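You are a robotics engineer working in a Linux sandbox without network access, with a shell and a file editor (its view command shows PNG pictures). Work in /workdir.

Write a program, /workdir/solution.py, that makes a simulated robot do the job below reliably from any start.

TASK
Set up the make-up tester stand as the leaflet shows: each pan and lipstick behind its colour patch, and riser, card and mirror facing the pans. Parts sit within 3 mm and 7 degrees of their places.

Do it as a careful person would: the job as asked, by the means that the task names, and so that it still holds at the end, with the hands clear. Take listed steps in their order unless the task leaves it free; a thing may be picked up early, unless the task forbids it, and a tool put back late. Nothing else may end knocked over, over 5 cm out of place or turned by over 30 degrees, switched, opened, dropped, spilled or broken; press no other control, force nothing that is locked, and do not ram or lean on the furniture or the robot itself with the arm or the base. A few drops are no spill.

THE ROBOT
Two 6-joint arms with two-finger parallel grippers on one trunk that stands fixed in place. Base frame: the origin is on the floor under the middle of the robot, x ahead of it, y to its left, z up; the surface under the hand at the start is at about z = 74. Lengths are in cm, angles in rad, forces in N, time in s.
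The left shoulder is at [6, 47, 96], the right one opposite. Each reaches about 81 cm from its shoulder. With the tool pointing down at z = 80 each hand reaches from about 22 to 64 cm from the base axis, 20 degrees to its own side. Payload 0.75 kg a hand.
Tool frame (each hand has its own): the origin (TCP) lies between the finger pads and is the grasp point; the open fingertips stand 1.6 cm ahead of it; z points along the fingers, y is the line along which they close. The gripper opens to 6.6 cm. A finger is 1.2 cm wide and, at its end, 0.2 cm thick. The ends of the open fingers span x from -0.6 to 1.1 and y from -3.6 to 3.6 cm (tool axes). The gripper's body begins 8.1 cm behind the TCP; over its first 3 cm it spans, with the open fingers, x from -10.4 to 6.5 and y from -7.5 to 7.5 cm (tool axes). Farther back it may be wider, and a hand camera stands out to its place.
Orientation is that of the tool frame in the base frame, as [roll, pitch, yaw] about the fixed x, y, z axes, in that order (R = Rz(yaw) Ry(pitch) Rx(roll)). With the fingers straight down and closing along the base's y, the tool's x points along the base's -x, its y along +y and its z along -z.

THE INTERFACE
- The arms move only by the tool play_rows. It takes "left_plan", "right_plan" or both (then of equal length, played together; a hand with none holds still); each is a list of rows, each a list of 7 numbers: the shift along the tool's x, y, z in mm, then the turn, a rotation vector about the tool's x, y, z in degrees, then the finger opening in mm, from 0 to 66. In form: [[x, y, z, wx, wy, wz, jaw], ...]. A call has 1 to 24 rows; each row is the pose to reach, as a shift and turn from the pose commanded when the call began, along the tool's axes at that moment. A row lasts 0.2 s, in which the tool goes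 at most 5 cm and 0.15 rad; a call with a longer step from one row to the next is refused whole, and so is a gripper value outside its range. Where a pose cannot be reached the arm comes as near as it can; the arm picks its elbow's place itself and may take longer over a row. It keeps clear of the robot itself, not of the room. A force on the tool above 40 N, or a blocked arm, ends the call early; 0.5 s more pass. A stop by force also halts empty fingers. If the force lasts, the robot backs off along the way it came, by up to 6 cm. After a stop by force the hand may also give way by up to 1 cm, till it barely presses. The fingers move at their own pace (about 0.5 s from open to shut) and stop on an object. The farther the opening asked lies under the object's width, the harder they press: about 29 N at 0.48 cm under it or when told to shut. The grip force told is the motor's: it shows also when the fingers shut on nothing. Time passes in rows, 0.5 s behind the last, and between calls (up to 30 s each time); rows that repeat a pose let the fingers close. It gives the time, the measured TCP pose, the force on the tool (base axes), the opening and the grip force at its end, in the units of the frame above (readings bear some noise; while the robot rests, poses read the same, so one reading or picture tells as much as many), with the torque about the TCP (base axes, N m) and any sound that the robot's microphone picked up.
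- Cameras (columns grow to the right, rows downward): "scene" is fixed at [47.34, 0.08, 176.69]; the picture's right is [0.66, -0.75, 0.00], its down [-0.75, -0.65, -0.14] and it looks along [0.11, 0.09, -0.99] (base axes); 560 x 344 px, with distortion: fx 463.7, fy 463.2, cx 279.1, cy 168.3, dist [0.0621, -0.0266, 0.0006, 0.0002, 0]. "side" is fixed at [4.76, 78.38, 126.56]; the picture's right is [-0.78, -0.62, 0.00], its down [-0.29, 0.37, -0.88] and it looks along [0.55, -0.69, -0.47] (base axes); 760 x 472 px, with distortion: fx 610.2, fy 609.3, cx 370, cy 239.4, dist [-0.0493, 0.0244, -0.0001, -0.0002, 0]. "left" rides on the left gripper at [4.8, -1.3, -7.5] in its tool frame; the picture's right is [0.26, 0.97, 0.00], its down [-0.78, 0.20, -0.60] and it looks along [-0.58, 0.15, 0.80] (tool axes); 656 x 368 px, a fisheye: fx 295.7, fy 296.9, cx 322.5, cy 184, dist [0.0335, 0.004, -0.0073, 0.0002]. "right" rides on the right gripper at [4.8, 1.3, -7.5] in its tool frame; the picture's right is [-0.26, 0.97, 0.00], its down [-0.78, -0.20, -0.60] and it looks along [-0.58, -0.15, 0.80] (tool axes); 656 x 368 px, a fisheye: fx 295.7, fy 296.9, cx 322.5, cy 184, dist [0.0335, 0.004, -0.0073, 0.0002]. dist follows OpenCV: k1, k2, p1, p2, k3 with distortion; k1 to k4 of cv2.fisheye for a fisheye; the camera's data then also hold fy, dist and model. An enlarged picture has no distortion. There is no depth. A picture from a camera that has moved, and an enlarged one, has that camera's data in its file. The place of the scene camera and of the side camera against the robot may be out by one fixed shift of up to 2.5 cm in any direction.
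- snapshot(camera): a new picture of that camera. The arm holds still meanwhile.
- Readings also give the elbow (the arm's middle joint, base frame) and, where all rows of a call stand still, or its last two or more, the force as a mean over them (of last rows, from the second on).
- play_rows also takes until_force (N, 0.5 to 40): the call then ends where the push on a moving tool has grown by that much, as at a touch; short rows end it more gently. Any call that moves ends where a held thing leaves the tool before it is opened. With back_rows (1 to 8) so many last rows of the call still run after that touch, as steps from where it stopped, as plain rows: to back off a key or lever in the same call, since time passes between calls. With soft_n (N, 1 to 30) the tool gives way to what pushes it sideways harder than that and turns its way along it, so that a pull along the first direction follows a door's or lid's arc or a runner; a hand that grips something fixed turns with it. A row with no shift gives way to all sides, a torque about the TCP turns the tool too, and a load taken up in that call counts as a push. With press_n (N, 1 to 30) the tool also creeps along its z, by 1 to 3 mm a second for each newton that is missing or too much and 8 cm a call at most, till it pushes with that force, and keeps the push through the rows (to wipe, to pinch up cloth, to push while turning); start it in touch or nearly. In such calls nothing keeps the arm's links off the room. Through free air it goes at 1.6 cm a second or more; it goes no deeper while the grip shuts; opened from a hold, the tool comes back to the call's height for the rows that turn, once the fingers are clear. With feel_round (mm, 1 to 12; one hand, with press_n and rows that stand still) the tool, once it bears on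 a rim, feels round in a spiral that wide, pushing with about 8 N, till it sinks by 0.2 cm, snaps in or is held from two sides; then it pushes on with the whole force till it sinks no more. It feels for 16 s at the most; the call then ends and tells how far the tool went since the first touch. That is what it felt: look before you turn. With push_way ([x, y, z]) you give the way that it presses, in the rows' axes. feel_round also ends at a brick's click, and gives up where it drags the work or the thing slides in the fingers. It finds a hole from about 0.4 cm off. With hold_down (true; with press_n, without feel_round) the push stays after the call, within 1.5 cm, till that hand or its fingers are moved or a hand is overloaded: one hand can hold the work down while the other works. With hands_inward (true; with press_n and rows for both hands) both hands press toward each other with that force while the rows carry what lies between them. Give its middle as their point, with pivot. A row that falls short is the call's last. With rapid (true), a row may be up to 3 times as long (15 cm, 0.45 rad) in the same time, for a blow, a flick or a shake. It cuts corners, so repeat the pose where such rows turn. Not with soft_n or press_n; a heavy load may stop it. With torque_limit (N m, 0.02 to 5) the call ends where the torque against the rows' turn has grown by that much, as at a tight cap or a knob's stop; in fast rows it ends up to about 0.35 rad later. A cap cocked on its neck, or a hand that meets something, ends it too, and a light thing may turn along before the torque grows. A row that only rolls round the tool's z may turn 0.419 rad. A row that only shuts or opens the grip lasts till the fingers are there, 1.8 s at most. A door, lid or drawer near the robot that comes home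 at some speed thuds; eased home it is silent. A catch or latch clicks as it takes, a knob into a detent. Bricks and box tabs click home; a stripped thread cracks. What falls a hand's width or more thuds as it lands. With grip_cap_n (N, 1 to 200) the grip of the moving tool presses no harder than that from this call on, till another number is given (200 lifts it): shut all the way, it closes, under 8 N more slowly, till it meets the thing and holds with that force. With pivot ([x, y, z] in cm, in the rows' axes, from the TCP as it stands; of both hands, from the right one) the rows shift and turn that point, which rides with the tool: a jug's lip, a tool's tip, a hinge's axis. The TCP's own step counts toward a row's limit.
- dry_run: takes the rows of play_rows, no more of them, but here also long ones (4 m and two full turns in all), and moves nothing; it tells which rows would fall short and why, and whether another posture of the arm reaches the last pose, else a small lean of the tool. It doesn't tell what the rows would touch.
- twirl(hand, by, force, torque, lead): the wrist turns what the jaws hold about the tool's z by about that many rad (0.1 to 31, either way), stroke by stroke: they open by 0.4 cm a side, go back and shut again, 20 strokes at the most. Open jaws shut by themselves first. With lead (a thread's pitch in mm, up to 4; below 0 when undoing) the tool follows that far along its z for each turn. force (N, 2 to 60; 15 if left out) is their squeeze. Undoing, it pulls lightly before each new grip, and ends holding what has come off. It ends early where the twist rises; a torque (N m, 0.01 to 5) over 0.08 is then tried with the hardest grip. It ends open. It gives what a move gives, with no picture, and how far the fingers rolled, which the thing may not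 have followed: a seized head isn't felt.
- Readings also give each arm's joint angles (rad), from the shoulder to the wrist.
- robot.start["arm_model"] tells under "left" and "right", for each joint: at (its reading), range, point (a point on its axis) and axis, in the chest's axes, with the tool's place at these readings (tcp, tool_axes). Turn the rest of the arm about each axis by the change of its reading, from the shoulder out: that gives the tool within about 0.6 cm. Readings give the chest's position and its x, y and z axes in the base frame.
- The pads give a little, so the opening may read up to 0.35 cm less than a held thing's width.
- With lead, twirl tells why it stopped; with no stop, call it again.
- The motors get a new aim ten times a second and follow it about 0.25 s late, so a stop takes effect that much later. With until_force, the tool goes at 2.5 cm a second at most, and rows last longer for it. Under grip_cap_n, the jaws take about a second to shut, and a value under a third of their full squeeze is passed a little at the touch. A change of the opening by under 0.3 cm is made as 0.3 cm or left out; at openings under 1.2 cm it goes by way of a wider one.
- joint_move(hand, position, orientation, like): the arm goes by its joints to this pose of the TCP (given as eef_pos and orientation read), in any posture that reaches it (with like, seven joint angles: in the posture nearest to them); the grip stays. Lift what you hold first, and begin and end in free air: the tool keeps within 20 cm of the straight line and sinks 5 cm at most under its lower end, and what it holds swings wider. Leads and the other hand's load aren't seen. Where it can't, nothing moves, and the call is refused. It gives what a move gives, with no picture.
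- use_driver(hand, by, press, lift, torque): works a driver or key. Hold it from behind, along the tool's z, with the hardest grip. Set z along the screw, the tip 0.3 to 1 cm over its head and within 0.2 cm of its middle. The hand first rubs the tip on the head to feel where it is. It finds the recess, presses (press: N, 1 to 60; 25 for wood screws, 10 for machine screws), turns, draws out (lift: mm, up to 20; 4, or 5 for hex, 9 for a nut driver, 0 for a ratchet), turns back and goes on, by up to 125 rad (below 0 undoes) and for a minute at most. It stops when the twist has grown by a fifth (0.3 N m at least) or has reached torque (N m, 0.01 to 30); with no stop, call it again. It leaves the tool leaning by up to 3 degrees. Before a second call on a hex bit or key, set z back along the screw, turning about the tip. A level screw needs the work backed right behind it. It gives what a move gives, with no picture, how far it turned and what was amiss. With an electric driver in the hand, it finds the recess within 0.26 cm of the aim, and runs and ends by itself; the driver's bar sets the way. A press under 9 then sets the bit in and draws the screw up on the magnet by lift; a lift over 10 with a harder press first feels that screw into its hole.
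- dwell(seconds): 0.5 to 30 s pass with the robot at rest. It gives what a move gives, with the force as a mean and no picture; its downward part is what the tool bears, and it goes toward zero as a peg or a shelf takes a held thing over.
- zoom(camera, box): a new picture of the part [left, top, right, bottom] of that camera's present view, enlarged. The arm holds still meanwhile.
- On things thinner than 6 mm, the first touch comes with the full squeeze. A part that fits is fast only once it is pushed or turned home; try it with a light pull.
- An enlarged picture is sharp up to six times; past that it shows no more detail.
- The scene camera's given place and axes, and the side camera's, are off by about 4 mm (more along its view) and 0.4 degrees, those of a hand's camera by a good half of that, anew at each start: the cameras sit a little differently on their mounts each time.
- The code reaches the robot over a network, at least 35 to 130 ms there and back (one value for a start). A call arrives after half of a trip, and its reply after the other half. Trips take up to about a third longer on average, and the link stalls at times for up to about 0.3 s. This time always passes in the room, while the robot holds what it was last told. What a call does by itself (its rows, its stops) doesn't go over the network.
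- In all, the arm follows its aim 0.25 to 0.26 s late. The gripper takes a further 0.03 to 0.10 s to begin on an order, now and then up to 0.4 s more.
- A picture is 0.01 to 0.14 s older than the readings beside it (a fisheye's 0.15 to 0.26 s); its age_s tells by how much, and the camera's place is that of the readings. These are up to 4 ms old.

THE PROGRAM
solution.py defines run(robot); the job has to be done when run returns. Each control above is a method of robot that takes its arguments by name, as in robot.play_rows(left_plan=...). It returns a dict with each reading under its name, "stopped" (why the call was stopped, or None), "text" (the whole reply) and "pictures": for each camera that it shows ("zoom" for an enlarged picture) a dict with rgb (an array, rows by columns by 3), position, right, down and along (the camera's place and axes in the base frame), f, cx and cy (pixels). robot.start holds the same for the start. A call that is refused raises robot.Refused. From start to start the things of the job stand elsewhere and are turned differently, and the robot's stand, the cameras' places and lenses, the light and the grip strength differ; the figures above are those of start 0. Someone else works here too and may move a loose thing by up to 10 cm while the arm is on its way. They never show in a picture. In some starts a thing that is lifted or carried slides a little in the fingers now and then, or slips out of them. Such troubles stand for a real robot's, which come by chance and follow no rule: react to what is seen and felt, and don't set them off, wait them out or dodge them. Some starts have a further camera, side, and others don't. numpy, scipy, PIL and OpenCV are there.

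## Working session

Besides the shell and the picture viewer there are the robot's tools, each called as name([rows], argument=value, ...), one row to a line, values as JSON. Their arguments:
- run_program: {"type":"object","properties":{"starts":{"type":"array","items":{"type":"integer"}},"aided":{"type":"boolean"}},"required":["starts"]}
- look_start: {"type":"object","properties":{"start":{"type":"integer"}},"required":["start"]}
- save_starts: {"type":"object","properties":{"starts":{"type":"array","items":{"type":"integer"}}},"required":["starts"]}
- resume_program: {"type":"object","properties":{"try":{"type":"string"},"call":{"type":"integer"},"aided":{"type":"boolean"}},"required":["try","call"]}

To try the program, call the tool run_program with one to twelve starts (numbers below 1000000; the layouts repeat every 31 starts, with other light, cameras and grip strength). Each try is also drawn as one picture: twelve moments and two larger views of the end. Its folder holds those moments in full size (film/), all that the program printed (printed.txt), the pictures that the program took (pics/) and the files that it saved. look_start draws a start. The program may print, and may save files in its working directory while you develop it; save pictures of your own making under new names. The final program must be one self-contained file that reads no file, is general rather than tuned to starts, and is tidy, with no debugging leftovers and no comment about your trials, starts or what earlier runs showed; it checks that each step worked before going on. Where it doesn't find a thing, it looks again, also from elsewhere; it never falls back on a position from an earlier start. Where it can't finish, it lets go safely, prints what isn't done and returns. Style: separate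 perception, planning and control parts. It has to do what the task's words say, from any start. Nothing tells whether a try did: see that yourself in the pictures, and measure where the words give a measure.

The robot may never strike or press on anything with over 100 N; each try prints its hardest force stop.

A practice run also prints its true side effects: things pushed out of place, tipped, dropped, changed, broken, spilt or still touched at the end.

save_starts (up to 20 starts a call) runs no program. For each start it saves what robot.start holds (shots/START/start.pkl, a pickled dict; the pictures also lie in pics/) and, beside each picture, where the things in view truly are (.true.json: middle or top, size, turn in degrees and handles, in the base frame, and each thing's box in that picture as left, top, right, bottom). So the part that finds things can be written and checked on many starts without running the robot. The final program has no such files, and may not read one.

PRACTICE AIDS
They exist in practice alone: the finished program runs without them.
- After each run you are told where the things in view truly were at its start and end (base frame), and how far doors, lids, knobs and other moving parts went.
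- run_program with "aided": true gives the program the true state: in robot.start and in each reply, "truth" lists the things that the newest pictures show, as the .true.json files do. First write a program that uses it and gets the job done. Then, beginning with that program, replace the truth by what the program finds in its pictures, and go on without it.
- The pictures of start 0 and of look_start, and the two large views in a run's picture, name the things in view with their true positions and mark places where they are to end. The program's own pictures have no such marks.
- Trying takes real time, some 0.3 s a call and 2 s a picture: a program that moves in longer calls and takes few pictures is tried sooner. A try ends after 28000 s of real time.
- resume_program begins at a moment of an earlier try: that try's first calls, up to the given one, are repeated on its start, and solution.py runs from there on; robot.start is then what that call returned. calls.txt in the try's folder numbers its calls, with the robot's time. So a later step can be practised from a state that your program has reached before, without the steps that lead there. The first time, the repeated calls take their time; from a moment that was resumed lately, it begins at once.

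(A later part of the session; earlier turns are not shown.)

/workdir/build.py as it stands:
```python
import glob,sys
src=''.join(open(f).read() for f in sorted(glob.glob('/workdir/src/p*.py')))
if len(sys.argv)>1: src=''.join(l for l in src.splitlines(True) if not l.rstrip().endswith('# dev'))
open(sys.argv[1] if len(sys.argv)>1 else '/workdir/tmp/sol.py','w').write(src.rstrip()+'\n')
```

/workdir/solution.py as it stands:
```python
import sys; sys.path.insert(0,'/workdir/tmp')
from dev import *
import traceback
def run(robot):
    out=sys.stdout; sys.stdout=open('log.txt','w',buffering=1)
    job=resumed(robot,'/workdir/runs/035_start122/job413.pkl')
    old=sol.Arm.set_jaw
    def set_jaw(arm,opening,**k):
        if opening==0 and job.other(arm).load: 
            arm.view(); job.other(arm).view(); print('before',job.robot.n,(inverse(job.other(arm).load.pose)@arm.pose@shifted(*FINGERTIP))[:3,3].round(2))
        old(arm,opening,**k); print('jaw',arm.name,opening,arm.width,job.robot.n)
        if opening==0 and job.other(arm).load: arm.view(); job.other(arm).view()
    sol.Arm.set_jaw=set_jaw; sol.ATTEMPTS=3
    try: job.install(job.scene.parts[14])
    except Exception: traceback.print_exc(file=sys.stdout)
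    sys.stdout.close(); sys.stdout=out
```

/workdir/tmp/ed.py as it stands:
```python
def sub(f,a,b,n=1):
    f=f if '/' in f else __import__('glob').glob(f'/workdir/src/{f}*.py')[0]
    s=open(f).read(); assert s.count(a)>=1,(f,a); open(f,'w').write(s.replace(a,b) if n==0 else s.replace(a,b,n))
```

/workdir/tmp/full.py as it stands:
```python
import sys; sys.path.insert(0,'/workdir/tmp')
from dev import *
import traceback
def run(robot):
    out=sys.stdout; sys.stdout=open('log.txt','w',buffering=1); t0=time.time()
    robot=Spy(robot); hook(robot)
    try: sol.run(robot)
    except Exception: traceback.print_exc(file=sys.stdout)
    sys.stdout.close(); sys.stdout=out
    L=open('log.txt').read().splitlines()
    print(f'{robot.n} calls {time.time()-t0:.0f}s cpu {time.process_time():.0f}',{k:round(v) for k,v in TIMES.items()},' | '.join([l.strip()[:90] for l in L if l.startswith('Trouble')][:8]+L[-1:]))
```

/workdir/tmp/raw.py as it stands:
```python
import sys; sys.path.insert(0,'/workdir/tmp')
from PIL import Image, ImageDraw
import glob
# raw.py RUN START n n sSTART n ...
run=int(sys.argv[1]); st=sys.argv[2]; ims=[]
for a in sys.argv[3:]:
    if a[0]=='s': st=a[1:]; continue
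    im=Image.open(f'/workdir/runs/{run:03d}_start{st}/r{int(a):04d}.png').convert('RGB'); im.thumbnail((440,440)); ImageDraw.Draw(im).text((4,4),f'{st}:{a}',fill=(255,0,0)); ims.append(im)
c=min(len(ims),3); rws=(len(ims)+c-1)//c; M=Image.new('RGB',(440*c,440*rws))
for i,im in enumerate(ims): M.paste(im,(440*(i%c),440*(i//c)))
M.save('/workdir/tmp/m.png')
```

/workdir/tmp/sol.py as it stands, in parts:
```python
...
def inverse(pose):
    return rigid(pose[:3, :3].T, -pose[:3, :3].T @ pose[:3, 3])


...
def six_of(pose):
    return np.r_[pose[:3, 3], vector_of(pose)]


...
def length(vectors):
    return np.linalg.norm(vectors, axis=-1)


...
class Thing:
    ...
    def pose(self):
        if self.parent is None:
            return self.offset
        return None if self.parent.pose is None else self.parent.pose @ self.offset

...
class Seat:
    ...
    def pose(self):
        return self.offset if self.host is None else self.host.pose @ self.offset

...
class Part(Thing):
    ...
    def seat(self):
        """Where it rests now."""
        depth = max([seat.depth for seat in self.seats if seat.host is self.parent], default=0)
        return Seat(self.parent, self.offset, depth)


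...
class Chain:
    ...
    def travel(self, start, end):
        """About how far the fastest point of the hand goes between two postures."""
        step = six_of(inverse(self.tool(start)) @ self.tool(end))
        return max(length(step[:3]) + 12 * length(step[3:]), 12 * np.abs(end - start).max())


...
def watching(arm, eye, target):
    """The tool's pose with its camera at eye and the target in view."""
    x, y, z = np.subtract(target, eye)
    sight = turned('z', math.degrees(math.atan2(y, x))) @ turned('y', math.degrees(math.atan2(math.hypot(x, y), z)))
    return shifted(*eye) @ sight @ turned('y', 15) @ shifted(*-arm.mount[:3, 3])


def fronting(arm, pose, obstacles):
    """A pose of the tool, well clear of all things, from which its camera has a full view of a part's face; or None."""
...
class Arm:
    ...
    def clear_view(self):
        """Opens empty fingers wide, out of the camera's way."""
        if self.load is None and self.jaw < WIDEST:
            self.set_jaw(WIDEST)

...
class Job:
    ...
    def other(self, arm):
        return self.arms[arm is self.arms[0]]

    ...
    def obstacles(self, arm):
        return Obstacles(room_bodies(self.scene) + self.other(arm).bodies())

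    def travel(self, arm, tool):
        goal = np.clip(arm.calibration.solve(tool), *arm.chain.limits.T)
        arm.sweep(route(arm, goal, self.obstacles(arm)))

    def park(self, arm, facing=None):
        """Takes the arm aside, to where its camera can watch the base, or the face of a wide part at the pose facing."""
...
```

```bash
cd /workdir && cat > tmp/e.py <<'EOF'
from ed import sub
sub('p70','''    def park(self, arm, facing=None):
        """Takes the arm aside, to where its camera can watch the base, or the face of a wide part at the pose facing."""
        tool = None if facing is None else fronting(arm, facing, self.obstacles(arm))
        if tool is None:
            tool = watching(arm, (31, -40 * arm.chain.side, 108), np.add(self.middle, (0, 0, 4)))
        if length(six_of(inverse(arm.pose) @ tool) * (1, 1, 1, 40, 40, 40)) > 4:
            self.travel(arm, tool)
        if facing is not None:
            arm.clear_view()
''','''    def park(self, arm, part=None, pose=None):
        """Takes the arm aside, to where its camera can watch the base or a part at pose; a wide part, full in the face."""
        tool = fronting(arm, pose, self.obstacles(arm)) if part in (self.scene.card, self.scene.riser) else None
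        if tool is None:
            tool = watching(arm, (31, -40 * arm.chain.side, 108), np.add(pose[:3, 3] if part else self.middle, (0, 0, 4)))
        if length(six_of(inverse(arm.pose) @ tool) * (1, 1, 1, 40, 40, 40)) > 4:
            self.travel(arm, tool)
        if part:
            arm.clear_view()
''')
sub('p70','self.park(taker, part.pose)','self.park(taker, part, part.pose)')
sub('p70','''        if part in (self.scene.card, self.scene.riser) and seat.depth:
            self.park(self.other(arm), seat.pose)
''','''        if seat.depth and (part.stand or part is self.scene.riser):
            self.park(self.other(arm), part, seat.pose)
''')
EOF
(cd tmp && python3 e.py) && python3 build.py && echo '{"*":{"parts":["mirror","big brush","slim brush"]}}' > tmp/short.json && cp tmp/short.py solution.py
```

```text
(no output)
```

run_program(starts=[80,122,126,131])

```text
start 80: the program ran to its end; ended at 238 s after 109 calls; force stops 0; side effects: none; picture: runs/038_start80/film.png
truly, at the start (base frame, cm): white tester base middle [51.2, 11.9, 76.1], turned -86.0 degrees; black lipstick riser middle [37.7, 20.6, 75.4], turned -84.0 degrees; blue eyeshadow pan middle [37.6, 32.4, 74.7], turned -90.0 degrees; grey eyeshadow pan middle [44.4, 45.6, 74.7], turned -154.0 degrees; brown eyeshadow pan middle [43.3, 28.4, 74.7], turned 173.0 degrees; pink eyeshadow pan middle [44.1, 33.6, 74.7], turned 73.0 degrees; orange eyeshadow pan middle [49.3, 31.7, 74.7], turned -105.0 degrees; green eyeshadow pan middle [37.9, 38.3, 74.7], turned -51.0 degrees; gold eyeshadow pan middle [56.3, 32.2, 74.7], turned -113.0 degrees; purple eyeshadow pan middle [48.6, 39.7, 74.7], turned -97.0 degrees; orange tester lipstick middle [37.0,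 -1.5, 77.7], turned -101.0 degrees; purple tester lipstick middle [42.4, -16.9, 77.7], turned -107.0 degrees; red tester lipstick middle [34.5, 4.8, 77.7], turned -83.0 degrees; pink tester lipstick middle [39.2, -6.4, 77.7], turned -70.0 degrees; big blusher brush middle [49.4, -5.2, 80.9], turned -77.0 degrees; slim eyeshadow brush middle [50.4, -9.6, 80.7], turned -77.0 degrees
truly, at the end (base frame, cm): white tester base middle [51.2, 11.9, 76.1], turned -86.0 degrees; black lipstick riser middle [37.7, 20.6, 75.4], turned -84.0 degrees; blue eyeshadow pan middle [37.6, 32.4, 74.7], turned -90.0 degrees; grey eyeshadow pan middle [44.4, 45.6, 74.7], turned -154.0 degrees; brown eyeshadow pan middle [43.3, 28.4, 74.7], turned 173.0 degrees; pink eyeshadow pan middle [44.1, 33.6, 74.7], turned 73.0 degrees; orange eyeshadow pan middle [49.3, 31.7, 74.7], turned -105.0 degrees; green eyeshadow pan middle [37.9, 38.3, 74.7], turned -51.0 degrees; gold eyeshadow pan middle [56.3, 32.2, 74.7], turned -113.0 degrees; purple eyeshadow pan middle [48.6, 39.7, 74.7], turned -97.0 degrees; orange tester lipstick middle [37.0, -1.5, 77.7], turned -101.0 degrees; purple tester lipstick middle [42.4, -16.9, 77.7], turned -107.0 degrees; red tester lipstick middle [34.5, 4.8, 77.7], turned -83.0 degrees; pink tester lipstick middle [39.2, -6.4, 77.7], turned -70.0 degrees; big blusher brush middle [46.9, 4.7, 82.1], turned -122.0 degrees; slim eyeshadow brush middle [49.7, 1.2, 81.9], turned -85.0 degrees
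109 calls 311s undone []

start 122: the program ran to its end; ended at 318 s after 157 calls; force stops 0; side effects: none; picture: runs/038_start122/film.png
truly, at the start (base frame, cm): white tester base middle [56.2, 14.2, 76.1], turned -91.0 degrees; black lipstick riser middle [40.4, 16.9, 75.4], turned -80.0 degrees; blue eyeshadow pan middle [42.0, 33.0, 74.7], turned -47.0 degrees; grey eyeshadow pan middle [39.9, 38.7, 74.7], turned -71.0 degrees; brown eyeshadow pan middle [48.2, 29.7, 74.7], turned -65.0 degrees; pink eyeshadow pan middle [44.7, 39.4, 74.7], turned -84.0 degrees; orange eyeshadow pan middle [54.6, 30.9, 74.7], turned -102.0 degrees; green eyeshadow pan middle [55.7, 43.6, 74.7], turned 152.0 degrees; gold eyeshadow pan middle [54.5, 35.8, 74.7], turned -74.0 degrees; purple eyeshadow pan middle [59.7, 35.1, 74.7], turned -74.0 degrees; orange tester lipstick middle [42.3, -7.3, 77.7], turned -88.0 degrees; purple tester lipstick middle [40.2, -12.1, 77.7], turned -88.0 degrees; red tester lipstick middle [39.3, -1.1, 77.7], turned -69.0 degrees; pink tester lipstick middle [38.1, -7.9, 77.7], turned -79.0 degrees; big blusher brush middle [54.8, -4.0, 80.9], turned -75.0 degrees; slim eyeshadow brush middle [55.9, -8.3, 80.7], turned -75.0 degrees
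truly, at the end (base frame, cm): white tester base middle [56.2, 14.2, 76.1], turned -91.0 degrees; black lipstick riser middle [40.4, 16.9, 75.4], turned -80.0 degrees; blue eyeshadow pan middle [42.0, 33.0, 74.7], turned -47.0 degrees; grey eyeshadow pan middle [39.9, 38.7, 74.7], turned -71.0 degrees; brown eyeshadow pan middle [48.2, 29.7, 74.7], turned -65.0 degrees; pink eyeshadow pan middle [44.7, 39.4, 74.7], turned -84.0 degrees; orange eyeshadow pan middle [54.6, 30.9, 74.7], turned -102.0 degrees; green eyeshadow pan middle [55.7, 43.6, 74.7], turned 152.0 degrees; gold eyeshadow pan middle [54.5, 35.8, 74.7], turned -74.0 degrees; purple eyeshadow pan middle [59.7, 35.1, 74.7], turned -74.0 degrees; orange tester lipstick middle [42.3, -7.3, 77.7], turned -88.0 degrees; purple tester lipstick middle [40.2, -12.1, 77.7], turned -88.0 degrees; red tester lipstick middle [39.3, -1.1, 77.7], turned -69.0 degrees; pink tester lipstick middle [38.1, -7.9, 77.7], turned -79.0 degrees; big blusher brush middle [51.3, 7.5, 82.1], turned -128.0 degrees; slim eyeshadow brush middle [53.8, 4.0, 81.9], turned -91.0 degrees
157 calls 429s undone []

start 126: the program ran to its end; ended at 233 s after 119 calls; force stops 0; side effects: none; picture: runs/038_start126/film.png
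truly, at the start (base frame, cm): white tester base middle [48.7, 12.1, 76.1], turned -88.0 degrees; black lipstick riser middle [34.7, 14.2, 75.4], turned -88.0 degrees; blue eyeshadow pan middle [36.6, 27.7, 74.7], turned -113.0 degrees; grey eyeshadow pan middle [36.2, 35.2, 74.7], turned -123.0 degrees; brown eyeshadow pan middle [42.4, 32.4, 74.7], turned -72.0 degrees; pink eyeshadow pan middle [57.1, 44.5, 74.7], turned -53.0 degrees; orange eyeshadow pan middle [52.0, 29.0, 74.7], turned -113.0 degrees; green eyeshadow pan middle [49.3, 34.3, 74.7], turned -110.0 degrees; gold eyeshadow pan middle [57.1, 30.4, 74.7], turned -104.0 degrees; purple eyeshadow pan middle [49.0, 42.5, 74.7], turned -102.0 degrees; orange tester lipstick middle [35.9, -0.9, 77.7], turned -44.0 degrees; purple tester lipstick middle [35.1, -12.2, 77.7], turned -87.0 degrees; red tester lipstick middle [38.6, -5.8, 77.7], turned -123.0 degrees; pink tester lipstick middle [42.5, -15.4, 77.7], turned -108.0 degrees; big blusher brush middle [49.9, -9.1, 80.9], turned -93.0 degrees; slim eyeshadow brush middle [49.6, -13.5, 80.7], turned -93.0 degrees
truly, at the end (base frame, cm): white tester base middle [48.7, 12.1, 76.1], turned -88.0 degrees; black lipstick riser middle [34.7, 14.2, 75.4], turned -88.0 degrees; blue eyeshadow pan middle [36.6, 27.7, 74.7], turned -113.0 degrees; grey eyeshadow pan middle [36.2, 35.2, 74.7], turned -123.0 degrees; brown eyeshadow pan middle [42.4, 32.4, 74.7], turned -72.0 degrees; pink eyeshadow pan middle [57.1, 44.5, 74.7], turned -53.0 degrees; orange eyeshadow pan middle [52.0, 29.0, 74.7], turned -113.0 degrees; green eyeshadow pan middle [49.3, 34.3, 74.7], turned -110.0 degrees; gold eyeshadow pan middle [57.1, 30.4, 74.7], turned -104.0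 degrees; purple eyeshadow pan middle [49.0, 42.5, 74.7], turned -102.0 degrees; orange tester lipstick middle [35.9, -0.9, 77.7], turned -44.0 degrees; purple tester lipstick middle [35.1, -12.2, 77.7], turned -87.0 degrees; red tester lipstick middle [38.6, -5.8, 77.7], turned -123.0 degrees; pink tester lipstick middle [42.5, -15.4, 77.7], turned -108.0 degrees; big blusher brush middle [44.2, 5.1, 82.1], turned 1.0 degrees; slim eyeshadow brush middle [46.9, 1.7, 81.9], turned 2.0 degrees
119 calls 306s undone []

start 131: the program ran to its end; ended at 234 s after 113 calls; force stops 0; side effects: none; picture: runs/038_start131/film.png
truly, at the start (base frame, cm): white tester base middle [50.8, 12.0, 76.1], turned -88.0 degrees; black lipstick riser middle [37.8, 5.7, 75.4], turned -96.0 degrees; blue eyeshadow pan middle [39.0, 30.8, 74.7], turned 66.0 degrees; grey eyeshadow pan middle [35.1, 25.6, 74.7], turned -91.0 degrees; brown eyeshadow pan middle [44.5, 27.7, 74.7], turned -81.0 degrees; pink eyeshadow pan middle [40.8, 39.5, 74.7], turned -126.0 degrees; orange eyeshadow pan middle [50.3, 31.9, 74.7], turned -33.0 degrees; green eyeshadow pan middle [50.8, 42.0, 74.7], turned 136.0 degrees; gold eyeshadow pan middle [58.5, 32.1, 74.7], turned -101.0 degrees; purple eyeshadow pan middle [57.2, 41.1, 74.7], turned -168.0 degrees; orange tester lipstick middle [37.0, -7.1, 77.7], turned -89.0 degrees; purple tester lipstick middle [36.6, -12.9, 77.7], turned -68.0 degrees; red tester lipstick middle [43.1, -4.6, 77.7], turned -80.0 degrees; pink tester lipstick middle [42.0, -8.9, 77.7], turned -80.0 degrees; big blusher brush middle [52.0, -7.9, 80.9], turned -84.0 degrees; slim eyeshadow brush middle [52.5, -12.4, 80.7], turned -84.0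 degrees
truly, at the end (base frame, cm): white tester base middle [50.9, 12.0, 76.1], turned -87.0 degrees; black lipstick riser middle [37.8, 5.7, 75.4], turned -96.0 degrees; blue eyeshadow pan middle [39.0, 30.8, 74.7], turned 66.0 degrees; grey eyeshadow pan middle [35.1, 25.6, 74.7], turned -91.0 degrees; brown eyeshadow pan middle [44.5, 27.7, 74.7], turned -81.0 degrees; pink eyeshadow pan middle [40.8, 39.5, 74.7], turned -126.0 degrees; orange eyeshadow pan middle [50.3, 31.9, 74.7], turned -33.0 degrees; green eyeshadow pan middle [50.8, 42.0, 74.7], turned 136.0 degrees; gold eyeshadow pan middle [58.5, 32.1, 74.7], turned -101.0 degrees; purple eyeshadow pan middle [57.2, 41.1, 74.7], turned -168.0 degrees; orange tester lipstick middle [37.0, -7.1, 77.7], turned -89.0 degrees; purple tester lipstick middle [36.6, -12.9, 77.7], turned -68.0 degrees; red tester lipstick middle [43.1, -4.6, 77.7], turned -80.0 degrees; pink tester lipstick middle [42.0, -8.9, 77.7], turned -80.0 degrees; big blusher brush middle [46.3, 5.0, 82.1], turned -34.0 degrees; slim eyeshadow brush middle [49.1, 1.6, 81.9], turned -88.0 degrees
113 calls 295s undone []
```

```bash
cd /workdir; for s in 80 122 126 131; do echo "--- $s"; grep -E "^==|miss|sunk|seen|left |Trouble|deeper|part \[" runs/038_start$s/log.txt | grep -v "look" | cut -c1-110 | awk '/== mirror/,/== big/'; done
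```

```text
--- 80
== mirror call 25
  part [35, 36] 0.72/0.84/327 [-0.01  0.   -0.03] [-0.   1.1 -0.2]
  part [40, 41] 0.76/0.83/307 [ 0.01 -0.02 -0.03] [-0.2  0.1 -0.4]
   miss [-0.01  0.05  2.11] [-0.2  0.1 -0.3]
   sunk [0.   0.   1.22] [ 0.02 -0.    1.09] [-0.1 -0.1  0.2]
   sunk [ 0.01 -0.   -0.15] [-0.03  0.07  0.14] [0.2 0.  0.2]
  part [44, 45] 0.66/0.83/274 [-0.05 -0.01 -0.06] [-0.1  0.3 -0.4]
   seen [-0.05  0.04  0.12] [0.2 0.3 0.2]
  part [48, 49] 0.74/0.88/313 [-0.02 -0.01 -0.01] [-0.1  0.2 -0.1]
   left mirror [-0.09  0.01 -0.07] [-0.5  1.3  0.2] 0.74 0.88 / 0.75 0.88
== big brush call 49
--- 122
== mirror call 19
  part [30] 0.77/0.87/91 [ 0.01 -0.03 -0.02] [ 0.1  0.  -0.1]
  part [33] 0.85/0.83/96 [ 0.01 -0.2  -0.09] [-0.7 -0.4  0.3]
  part [35] 0.71/0.73/90 [-0.01 -0.02 -0.11] [0.  0.5 0.5]
  part [46, 47] 0.79/0.79/270 [-0.29 -0.02 -0.39] [-0.1 -0.1 -0.4]
  part [51, 52] 0.82/0.77/231 [-0.16  0.04 -0.04] [ 0.   0.  -0.2]
   miss [0.1  0.46 3.03] [ 1.  -0.4 -0.2]
  part [57, 58] 0.87/0.82/239 [-0.03  0.03 -0.02] [-0.   0.2 -0.2]
   miss [-0.03  0.    2.24] [0.1 0.4 0.1]
   sunk [0.   0.   1.22] [ 0.15 -0.04  1.47] [-0.4 -0.5  0.1]
   sunk [ 0.09 -0.03 -0.15] [0.52 0.28 1.44] [ 0.3 -1.8  0.3]
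  part [62, 63] 0.77/0.67/231 [0.05 0.03 0.1 ] [-0.1 -0.2 -0.2]
  part [67, 68] 0.88/0.84/241 [-0.08  0.02 -0.1 ] [-0.   0.4 -0.2]
   miss [0.02 0.03 2.19] [ 0.5  0.4 -0.3]
   sunk [0.   0.   1.22] [ 0.05 -0.07  1.51] [ 0.  -0.  -0.1]
   sunk [-0.08  0.03  1.22] [ 0.04 -0.05  1.51] [-0.1 -0.   0. ]
   sunk [-0.24 -0.08  1.22] [ 0.07 -0.    1.51] [ 0.3 -0.5  0.1]
   sunk [-0.18 -0.24  1.22] [-0.11 -0.3   1.48] [ 0.1 -0.3 -0.1]
   sunk [-0.07 -0.18 -0.15] [0.38 0.19 1.47] [ 0.7 -1.2  0.3]
  part [75, 76] 0.84/0.71/222 [0.09 0.03 0.11] [-0.1 -0.3 -0.2]
  part [80, 81] 0.87/0.86/235 [-0.08  0.06 -0.09] [ 0.1  0.5 -0.1]
   miss [-0.13 -0.05  1.76] [-0.   0.8  0.2]
   sunk [0.   0.   1.22] [0.03 0.13 1.53] [ 0.1 -0.1  0.2]
   sunk [-0.06 -0.17  1.22] [-0.01  0.01  1.54] [-0.1 -0.2  0.2]
   sunk [-0.17 -0.34  1.22] [-0.05 -0.26  1.53] [-0.  -0.3  0. ]
   sunk [-0.   -0.24  1.22] [ 0.03 -0.22  1.53] [ 0.  -0.4  0. ]
   sunk [0.16 0.04 1.22] [0.26 0.07 1.51] [ 0.  -0.2  0. ]
   sunk [-0.09  0.16  1.22] [0.24 0.09 1.52] [-0.1 -0.6  0. ]
   sunk [-0.48  0.13  1.22] [-0.45  0.21  1.21] [ 0.2 -0.  -0.2]
   sunk [-0.27  0.13 -0.15] [-0.38  0.22 -0.2 ] [ 0. -0. -0.]
  part [92] 0.69/0.79/179 [0.13 0.09 0.01] [0.4 0.  0.1]
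   seen [-0.28  0.17 -0.17] [0.5 0.3 0.3]
  part [95, 96] 0.72/0.76/257 [ 0.   -0.   -0.01] [-0.  -0.1  0. ]
   left mirror [ 0.01 -0.   -0.04] [ 0.3 -0.6  0.3] 0.72 0.76 / 0.70 0.76
== big brush call 96
--- 126
== mirror call 19
  part [31, 32] 0.63/0.94/334 [0.15 0.26 0.06] [-3.9 -1.  -0. ]
  part [36, 37] 0.69/0.99/322 [ 0.12 -0.08 -0.01] [-0.2 -0.8  0.1]
   miss [-0.17  0.1   2.46] [ 0.   0.4 -0. ]
  part [42, 43] 0.69/0.99/335 [ 0.11  0.02 -0.02] [ 0.  -0.8  0.2]
   miss [-0.11  0.11  2.37] [0.3 0.5 0.1]
   sunk [0.   0.   1.22] [0.02 0.   1.17] [ 0.2 -0.2 -0.1]
   sunk [ 0.01  0.   -0.15] [-0.01  0.11  0.09] [ 0.5 -0.3  0.1]
  part [46, 47] 0.64/0.91/308 [ 0.13 -0.07  0.  ] [-0.5 -0.9 -0.1]
   seen [0.01 0.06 0.05] [ 0.  -0.3 -0.2]
  part [50, 51] 0.82/0.94/389 [0. 0. 0.] [ 0.  -0.1  0. ]
   left mirror [-0.02  0.06  0.03] [ 2.3 -0.  -0.2] 0.82 0.94 / 0.81 0.94
== big brush call 51
--- 131
== mirror call 24
  part [36, 37] 0.67/0.93/333 [0.02 0.15 0.11] [-0.8 -0.   0.1]
  part [41, 42] 0.65/0.96/307 [-0.   -0.12 -0.05] [0.1 0.  0.2]
   miss [-0.   -0.08  1.94] [-0.1 -0.4 -0.2]
   sunk [0.   0.   1.22] [-0.18  0.17  1.71] [ 0.4 -0.4 -0.3]
   sunk [ 0.21 -0.21  1.22] [ 0.01 -0.02  1.49] [ 0.3  0.  -0.1]
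   sunk [ 0.34 -0.33  1.22] [ 0.12 -0.12  1.7 ] [ 0.4  0.2 -0.1]
   sunk [ 0.4  -0.12  1.22] [ 0.11 -0.12  1.8 ] [ 0.4  0.3 -0.2]
   sunk [0.27 0.2  1.22] [-0.04  0.03  1.34] [ 0.2 -0.   0.1]
   sunk [-0.02  0.02 -0.15] [-0.06  0.1   0.06] [ 0.2 -0.3 -0. ]
  part [49, 50] 0.62/0.83/277 [ 0.02 -0.    0.06] [-0.1 -0.2  0.2]
   seen [-0.02  0.06  0.05] [ 0.  -0.6 -0.2]
  part [53, 54] 0.82/0.87/343 [0. 0. 0.] [ 0. -0.  0.]
   left mirror [-0.02  0.06  0.02] [ 0.1 -0.   0.2] 0.82 0.87 / 0.81 0.87
== big brush call 54
```

```bash
cd /workdir && sed -n '/== mirror/,/== big/p' runs/038_start122/log.txt | cut -c1-150 | head -70; python3 tmp/raw.py 38 122 57 58 67 68 91 92
```

```text
== mirror call 19
mirror cost 2.42 [('right', 63, 0.0, 0.8), ('left', 60, 0.0, 0.65)] 3
  look 21 r 0.37cm 0.3d base:0.7/0.9/103 0.3s
  look 23 r 0.05cm 0.1d  0.3s
  look 30 r 0.10cm 0.6d base:0.9/1.0/581 0.4s
  part [30] 0.77/0.87/91 [ 0.01 -0.03 -0.02] [ 0.1  0.  -0.1]
  look 33 l 0.25cm 0.8d base:0.9/0.9/360 0.6s
  part [33] 0.85/0.83/96 [ 0.01 -0.2  -0.09] [-0.7 -0.4  0.3]
  look 35 l 0.05cm 0.1d base:0.9/0.9/274 slim brush:0.2/0.6/31 0.6s
  part [35] 0.71/0.73/90 [-0.01 -0.02 -0.11] [0.  0.5 0.5]
  look 46 l 0.34cm 0.4d  0.6s
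  look 47 r 0.21cm 0.3d base:0.8/0.9/474 0.5s
  part [46, 47] 0.79/0.79/270 [-0.29 -0.02 -0.39] [-0.1 -0.1 -0.4]
  look 51 l 0.09cm 0.1d  0.5s
  look 52 r 0.02cm 0.0d base:0.8/0.9/495 0.5s
  part [51, 52] 0.82/0.77/231 [-0.16  0.04 -0.04] [ 0.   0.  -0.2]
   miss [0.1  0.46 3.03] [ 1.  -0.4 -0.2]
  look 57 l 0.05cm 0.1d  0.5s
  look 58 r 0.02cm 0.1d base:0.8/0.9/530 0.5s
  part [57, 58] 0.87/0.82/239 [-0.03  0.03 -0.02] [-0.   0.2 -0.2]
   miss [-0.03  0.    2.24] [0.1 0.4 0.1]
   sunk [0.   0.   1.22] [ 0.15 -0.04  1.47] [-0.4 -0.5  0.1]
   sunk [ 0.09 -0.03 -0.15] [0.52 0.28 1.44] [ 0.3 -1.8  0.3]
  look 62 l 0.04cm 0.1d  0.5s
  look 63 r 0.01cm 0.1d base:0.8/0.9/504 0.5s
  part [62, 63] 0.77/0.67/231 [0.05 0.03 0.1 ] [-0.1 -0.2 -0.2]
  look 67 l 0.01cm 0.1d  0.5s
  look 68 r 0.01cm 0.1d base:0.8/0.9/517 0.5s
  part [67, 68] 0.88/0.84/241 [-0.08  0.02 -0.1 ] [-0.   0.4 -0.2]
   miss [0.02 0.03 2.19] [ 0.5  0.4 -0.3]
   sunk [0.   0.   1.22] [ 0.05 -0.07  1.51] [ 0.  -0.  -0.1]
   sunk [-0.08  0.03  1.22] [ 0.04 -0.05  1.51] [-0.1 -0.   0. ]
   sunk [-0.24 -0.08  1.22] [ 0.07 -0.    1.51] [ 0.3 -0.5  0.1]
   sunk [-0.18 -0.24  1.22] [-0.11 -0.3   1.48] [ 0.1 -0.3 -0.1]
   sunk [-0.07 -0.18 -0.15] [0.38 0.19 1.47] [ 0.7 -1.2  0.3]
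  look 75 l 0.03cm 0.0d  0.5s
  look 76 r 0.02cm 0.1d base:0.8/0.9/498 0.5s
  part [75, 76] 0.84/0.71/222 [0.09 0.03 0.11] [-0.1 -0.3 -0.2]
  look 80 l 0.02cm 0.0d  0.6s
  look 81 r 0.03cm 0.1d base:0.8/0.9/534 0.5s
  part [80, 81] 0.87/0.86/235 [-0.08  0.06 -0.09] [ 0.1  0.5 -0.1]
   miss [-0.13 -0.05  1.76] [-0.   0.8  0.2]
   sunk [0.   0.   1.22] [0.03 0.13 1.53] [ 0.1 -0.1  0.2]
   sunk [-0.06 -0.17  1.22] [-0.01  0.01  1.54] [-0.1 -0.2  0.2]
   sunk [-0.17 -0.34  1.22] [-0.05 -0.26  1.53] [-0.  -0.3  0. ]
   sunk [-0.   -0.24  1.22] [ 0.03 -0.22  1.53] [ 0.  -0.4  0. ]
   sunk [0.16 0.04 1.22] [0.26 0.07 1.51] [ 0.  -0.2  0. ]
   sunk [-0.09  0.16  1.22] [0.24 0.09 1.52] [-0.1 -0.6  0. ]
   sunk [-0.48  0.13  1.22] [-0.45  0.21  1.21] [ 0.2 -0.  -0.2]
   sunk [-0.27  0.13 -0.15] [-0.38  0.22 -0.2 ] [ 0. -0. -0.]
  look 90 l 0.04cm 0.1d  0.8s
  look 91 l 0.10cm 0.2d  0.5s
  look 92 r 0.05cm 0.1d base:0.8/0.9/499 0.6s
  part [92] 0.69/0.79/179 [0.13 0.09 0.01] [0.4 0.  0.1]
   seen [-0.28  0.17 -0.17] [0.5 0.3 0.3]
  look 95 l 0.18cm 0.2d base:0.7/0.9/64 0.5s
  look 96 r 0.03cm 0.0d base:0.8/0.9/512 0.5s
  part [95, 96] 0.72/0.76/257 [ 0.   -0.   -0.01] [-0.  -0.1  0. ]
   left mirror [ 0.01 -0.   -0.04] [ 0.3 -0.6  0.3] 0.72 0.76 / 0.70 0.76
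== big brush call 96
```

View /workdir/tmp/m.png

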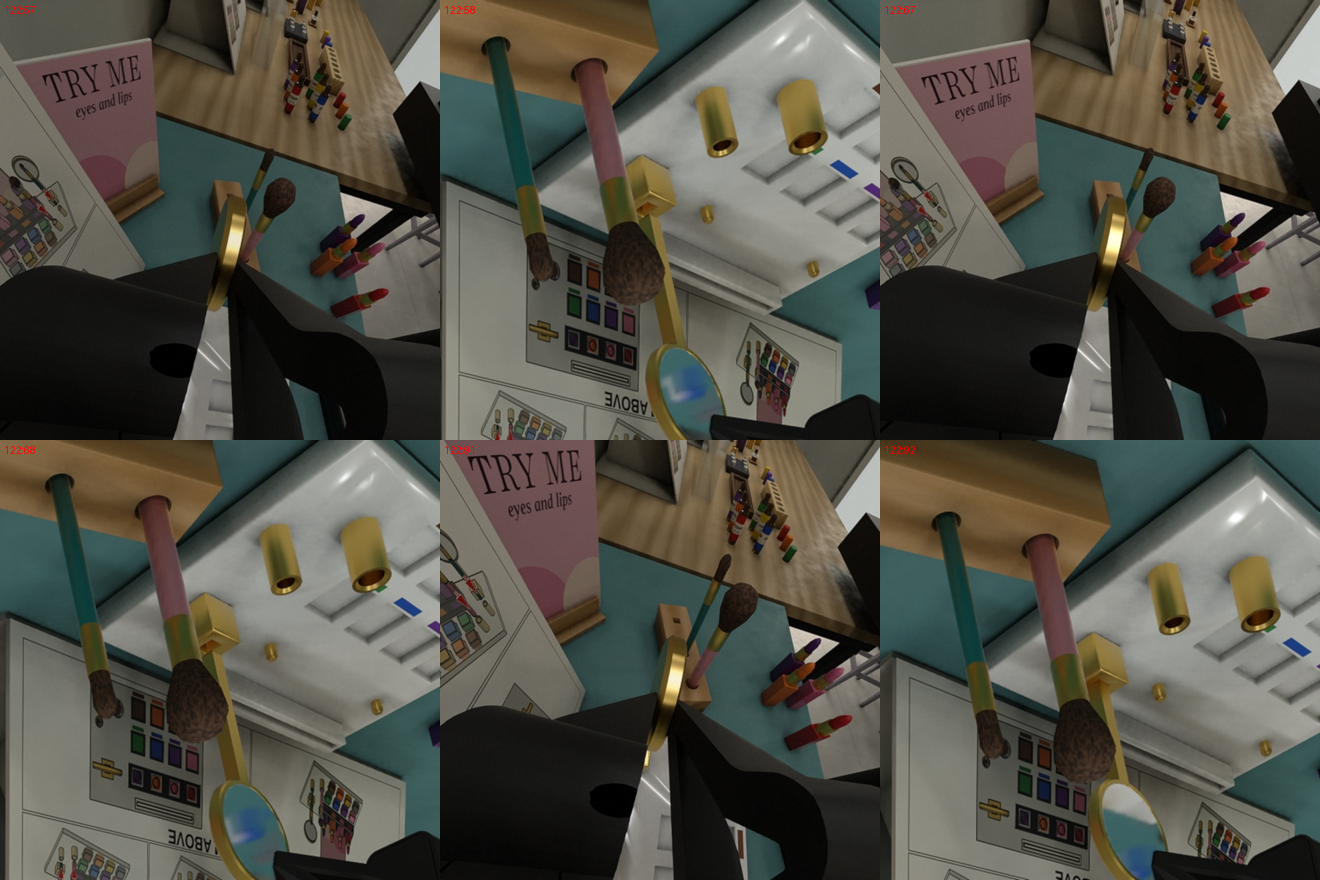

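```bash
cd /workdir && cp -r src tmp/src_ctx13a && cp tmp/full.py solution.py
```

```text
(no output)
```

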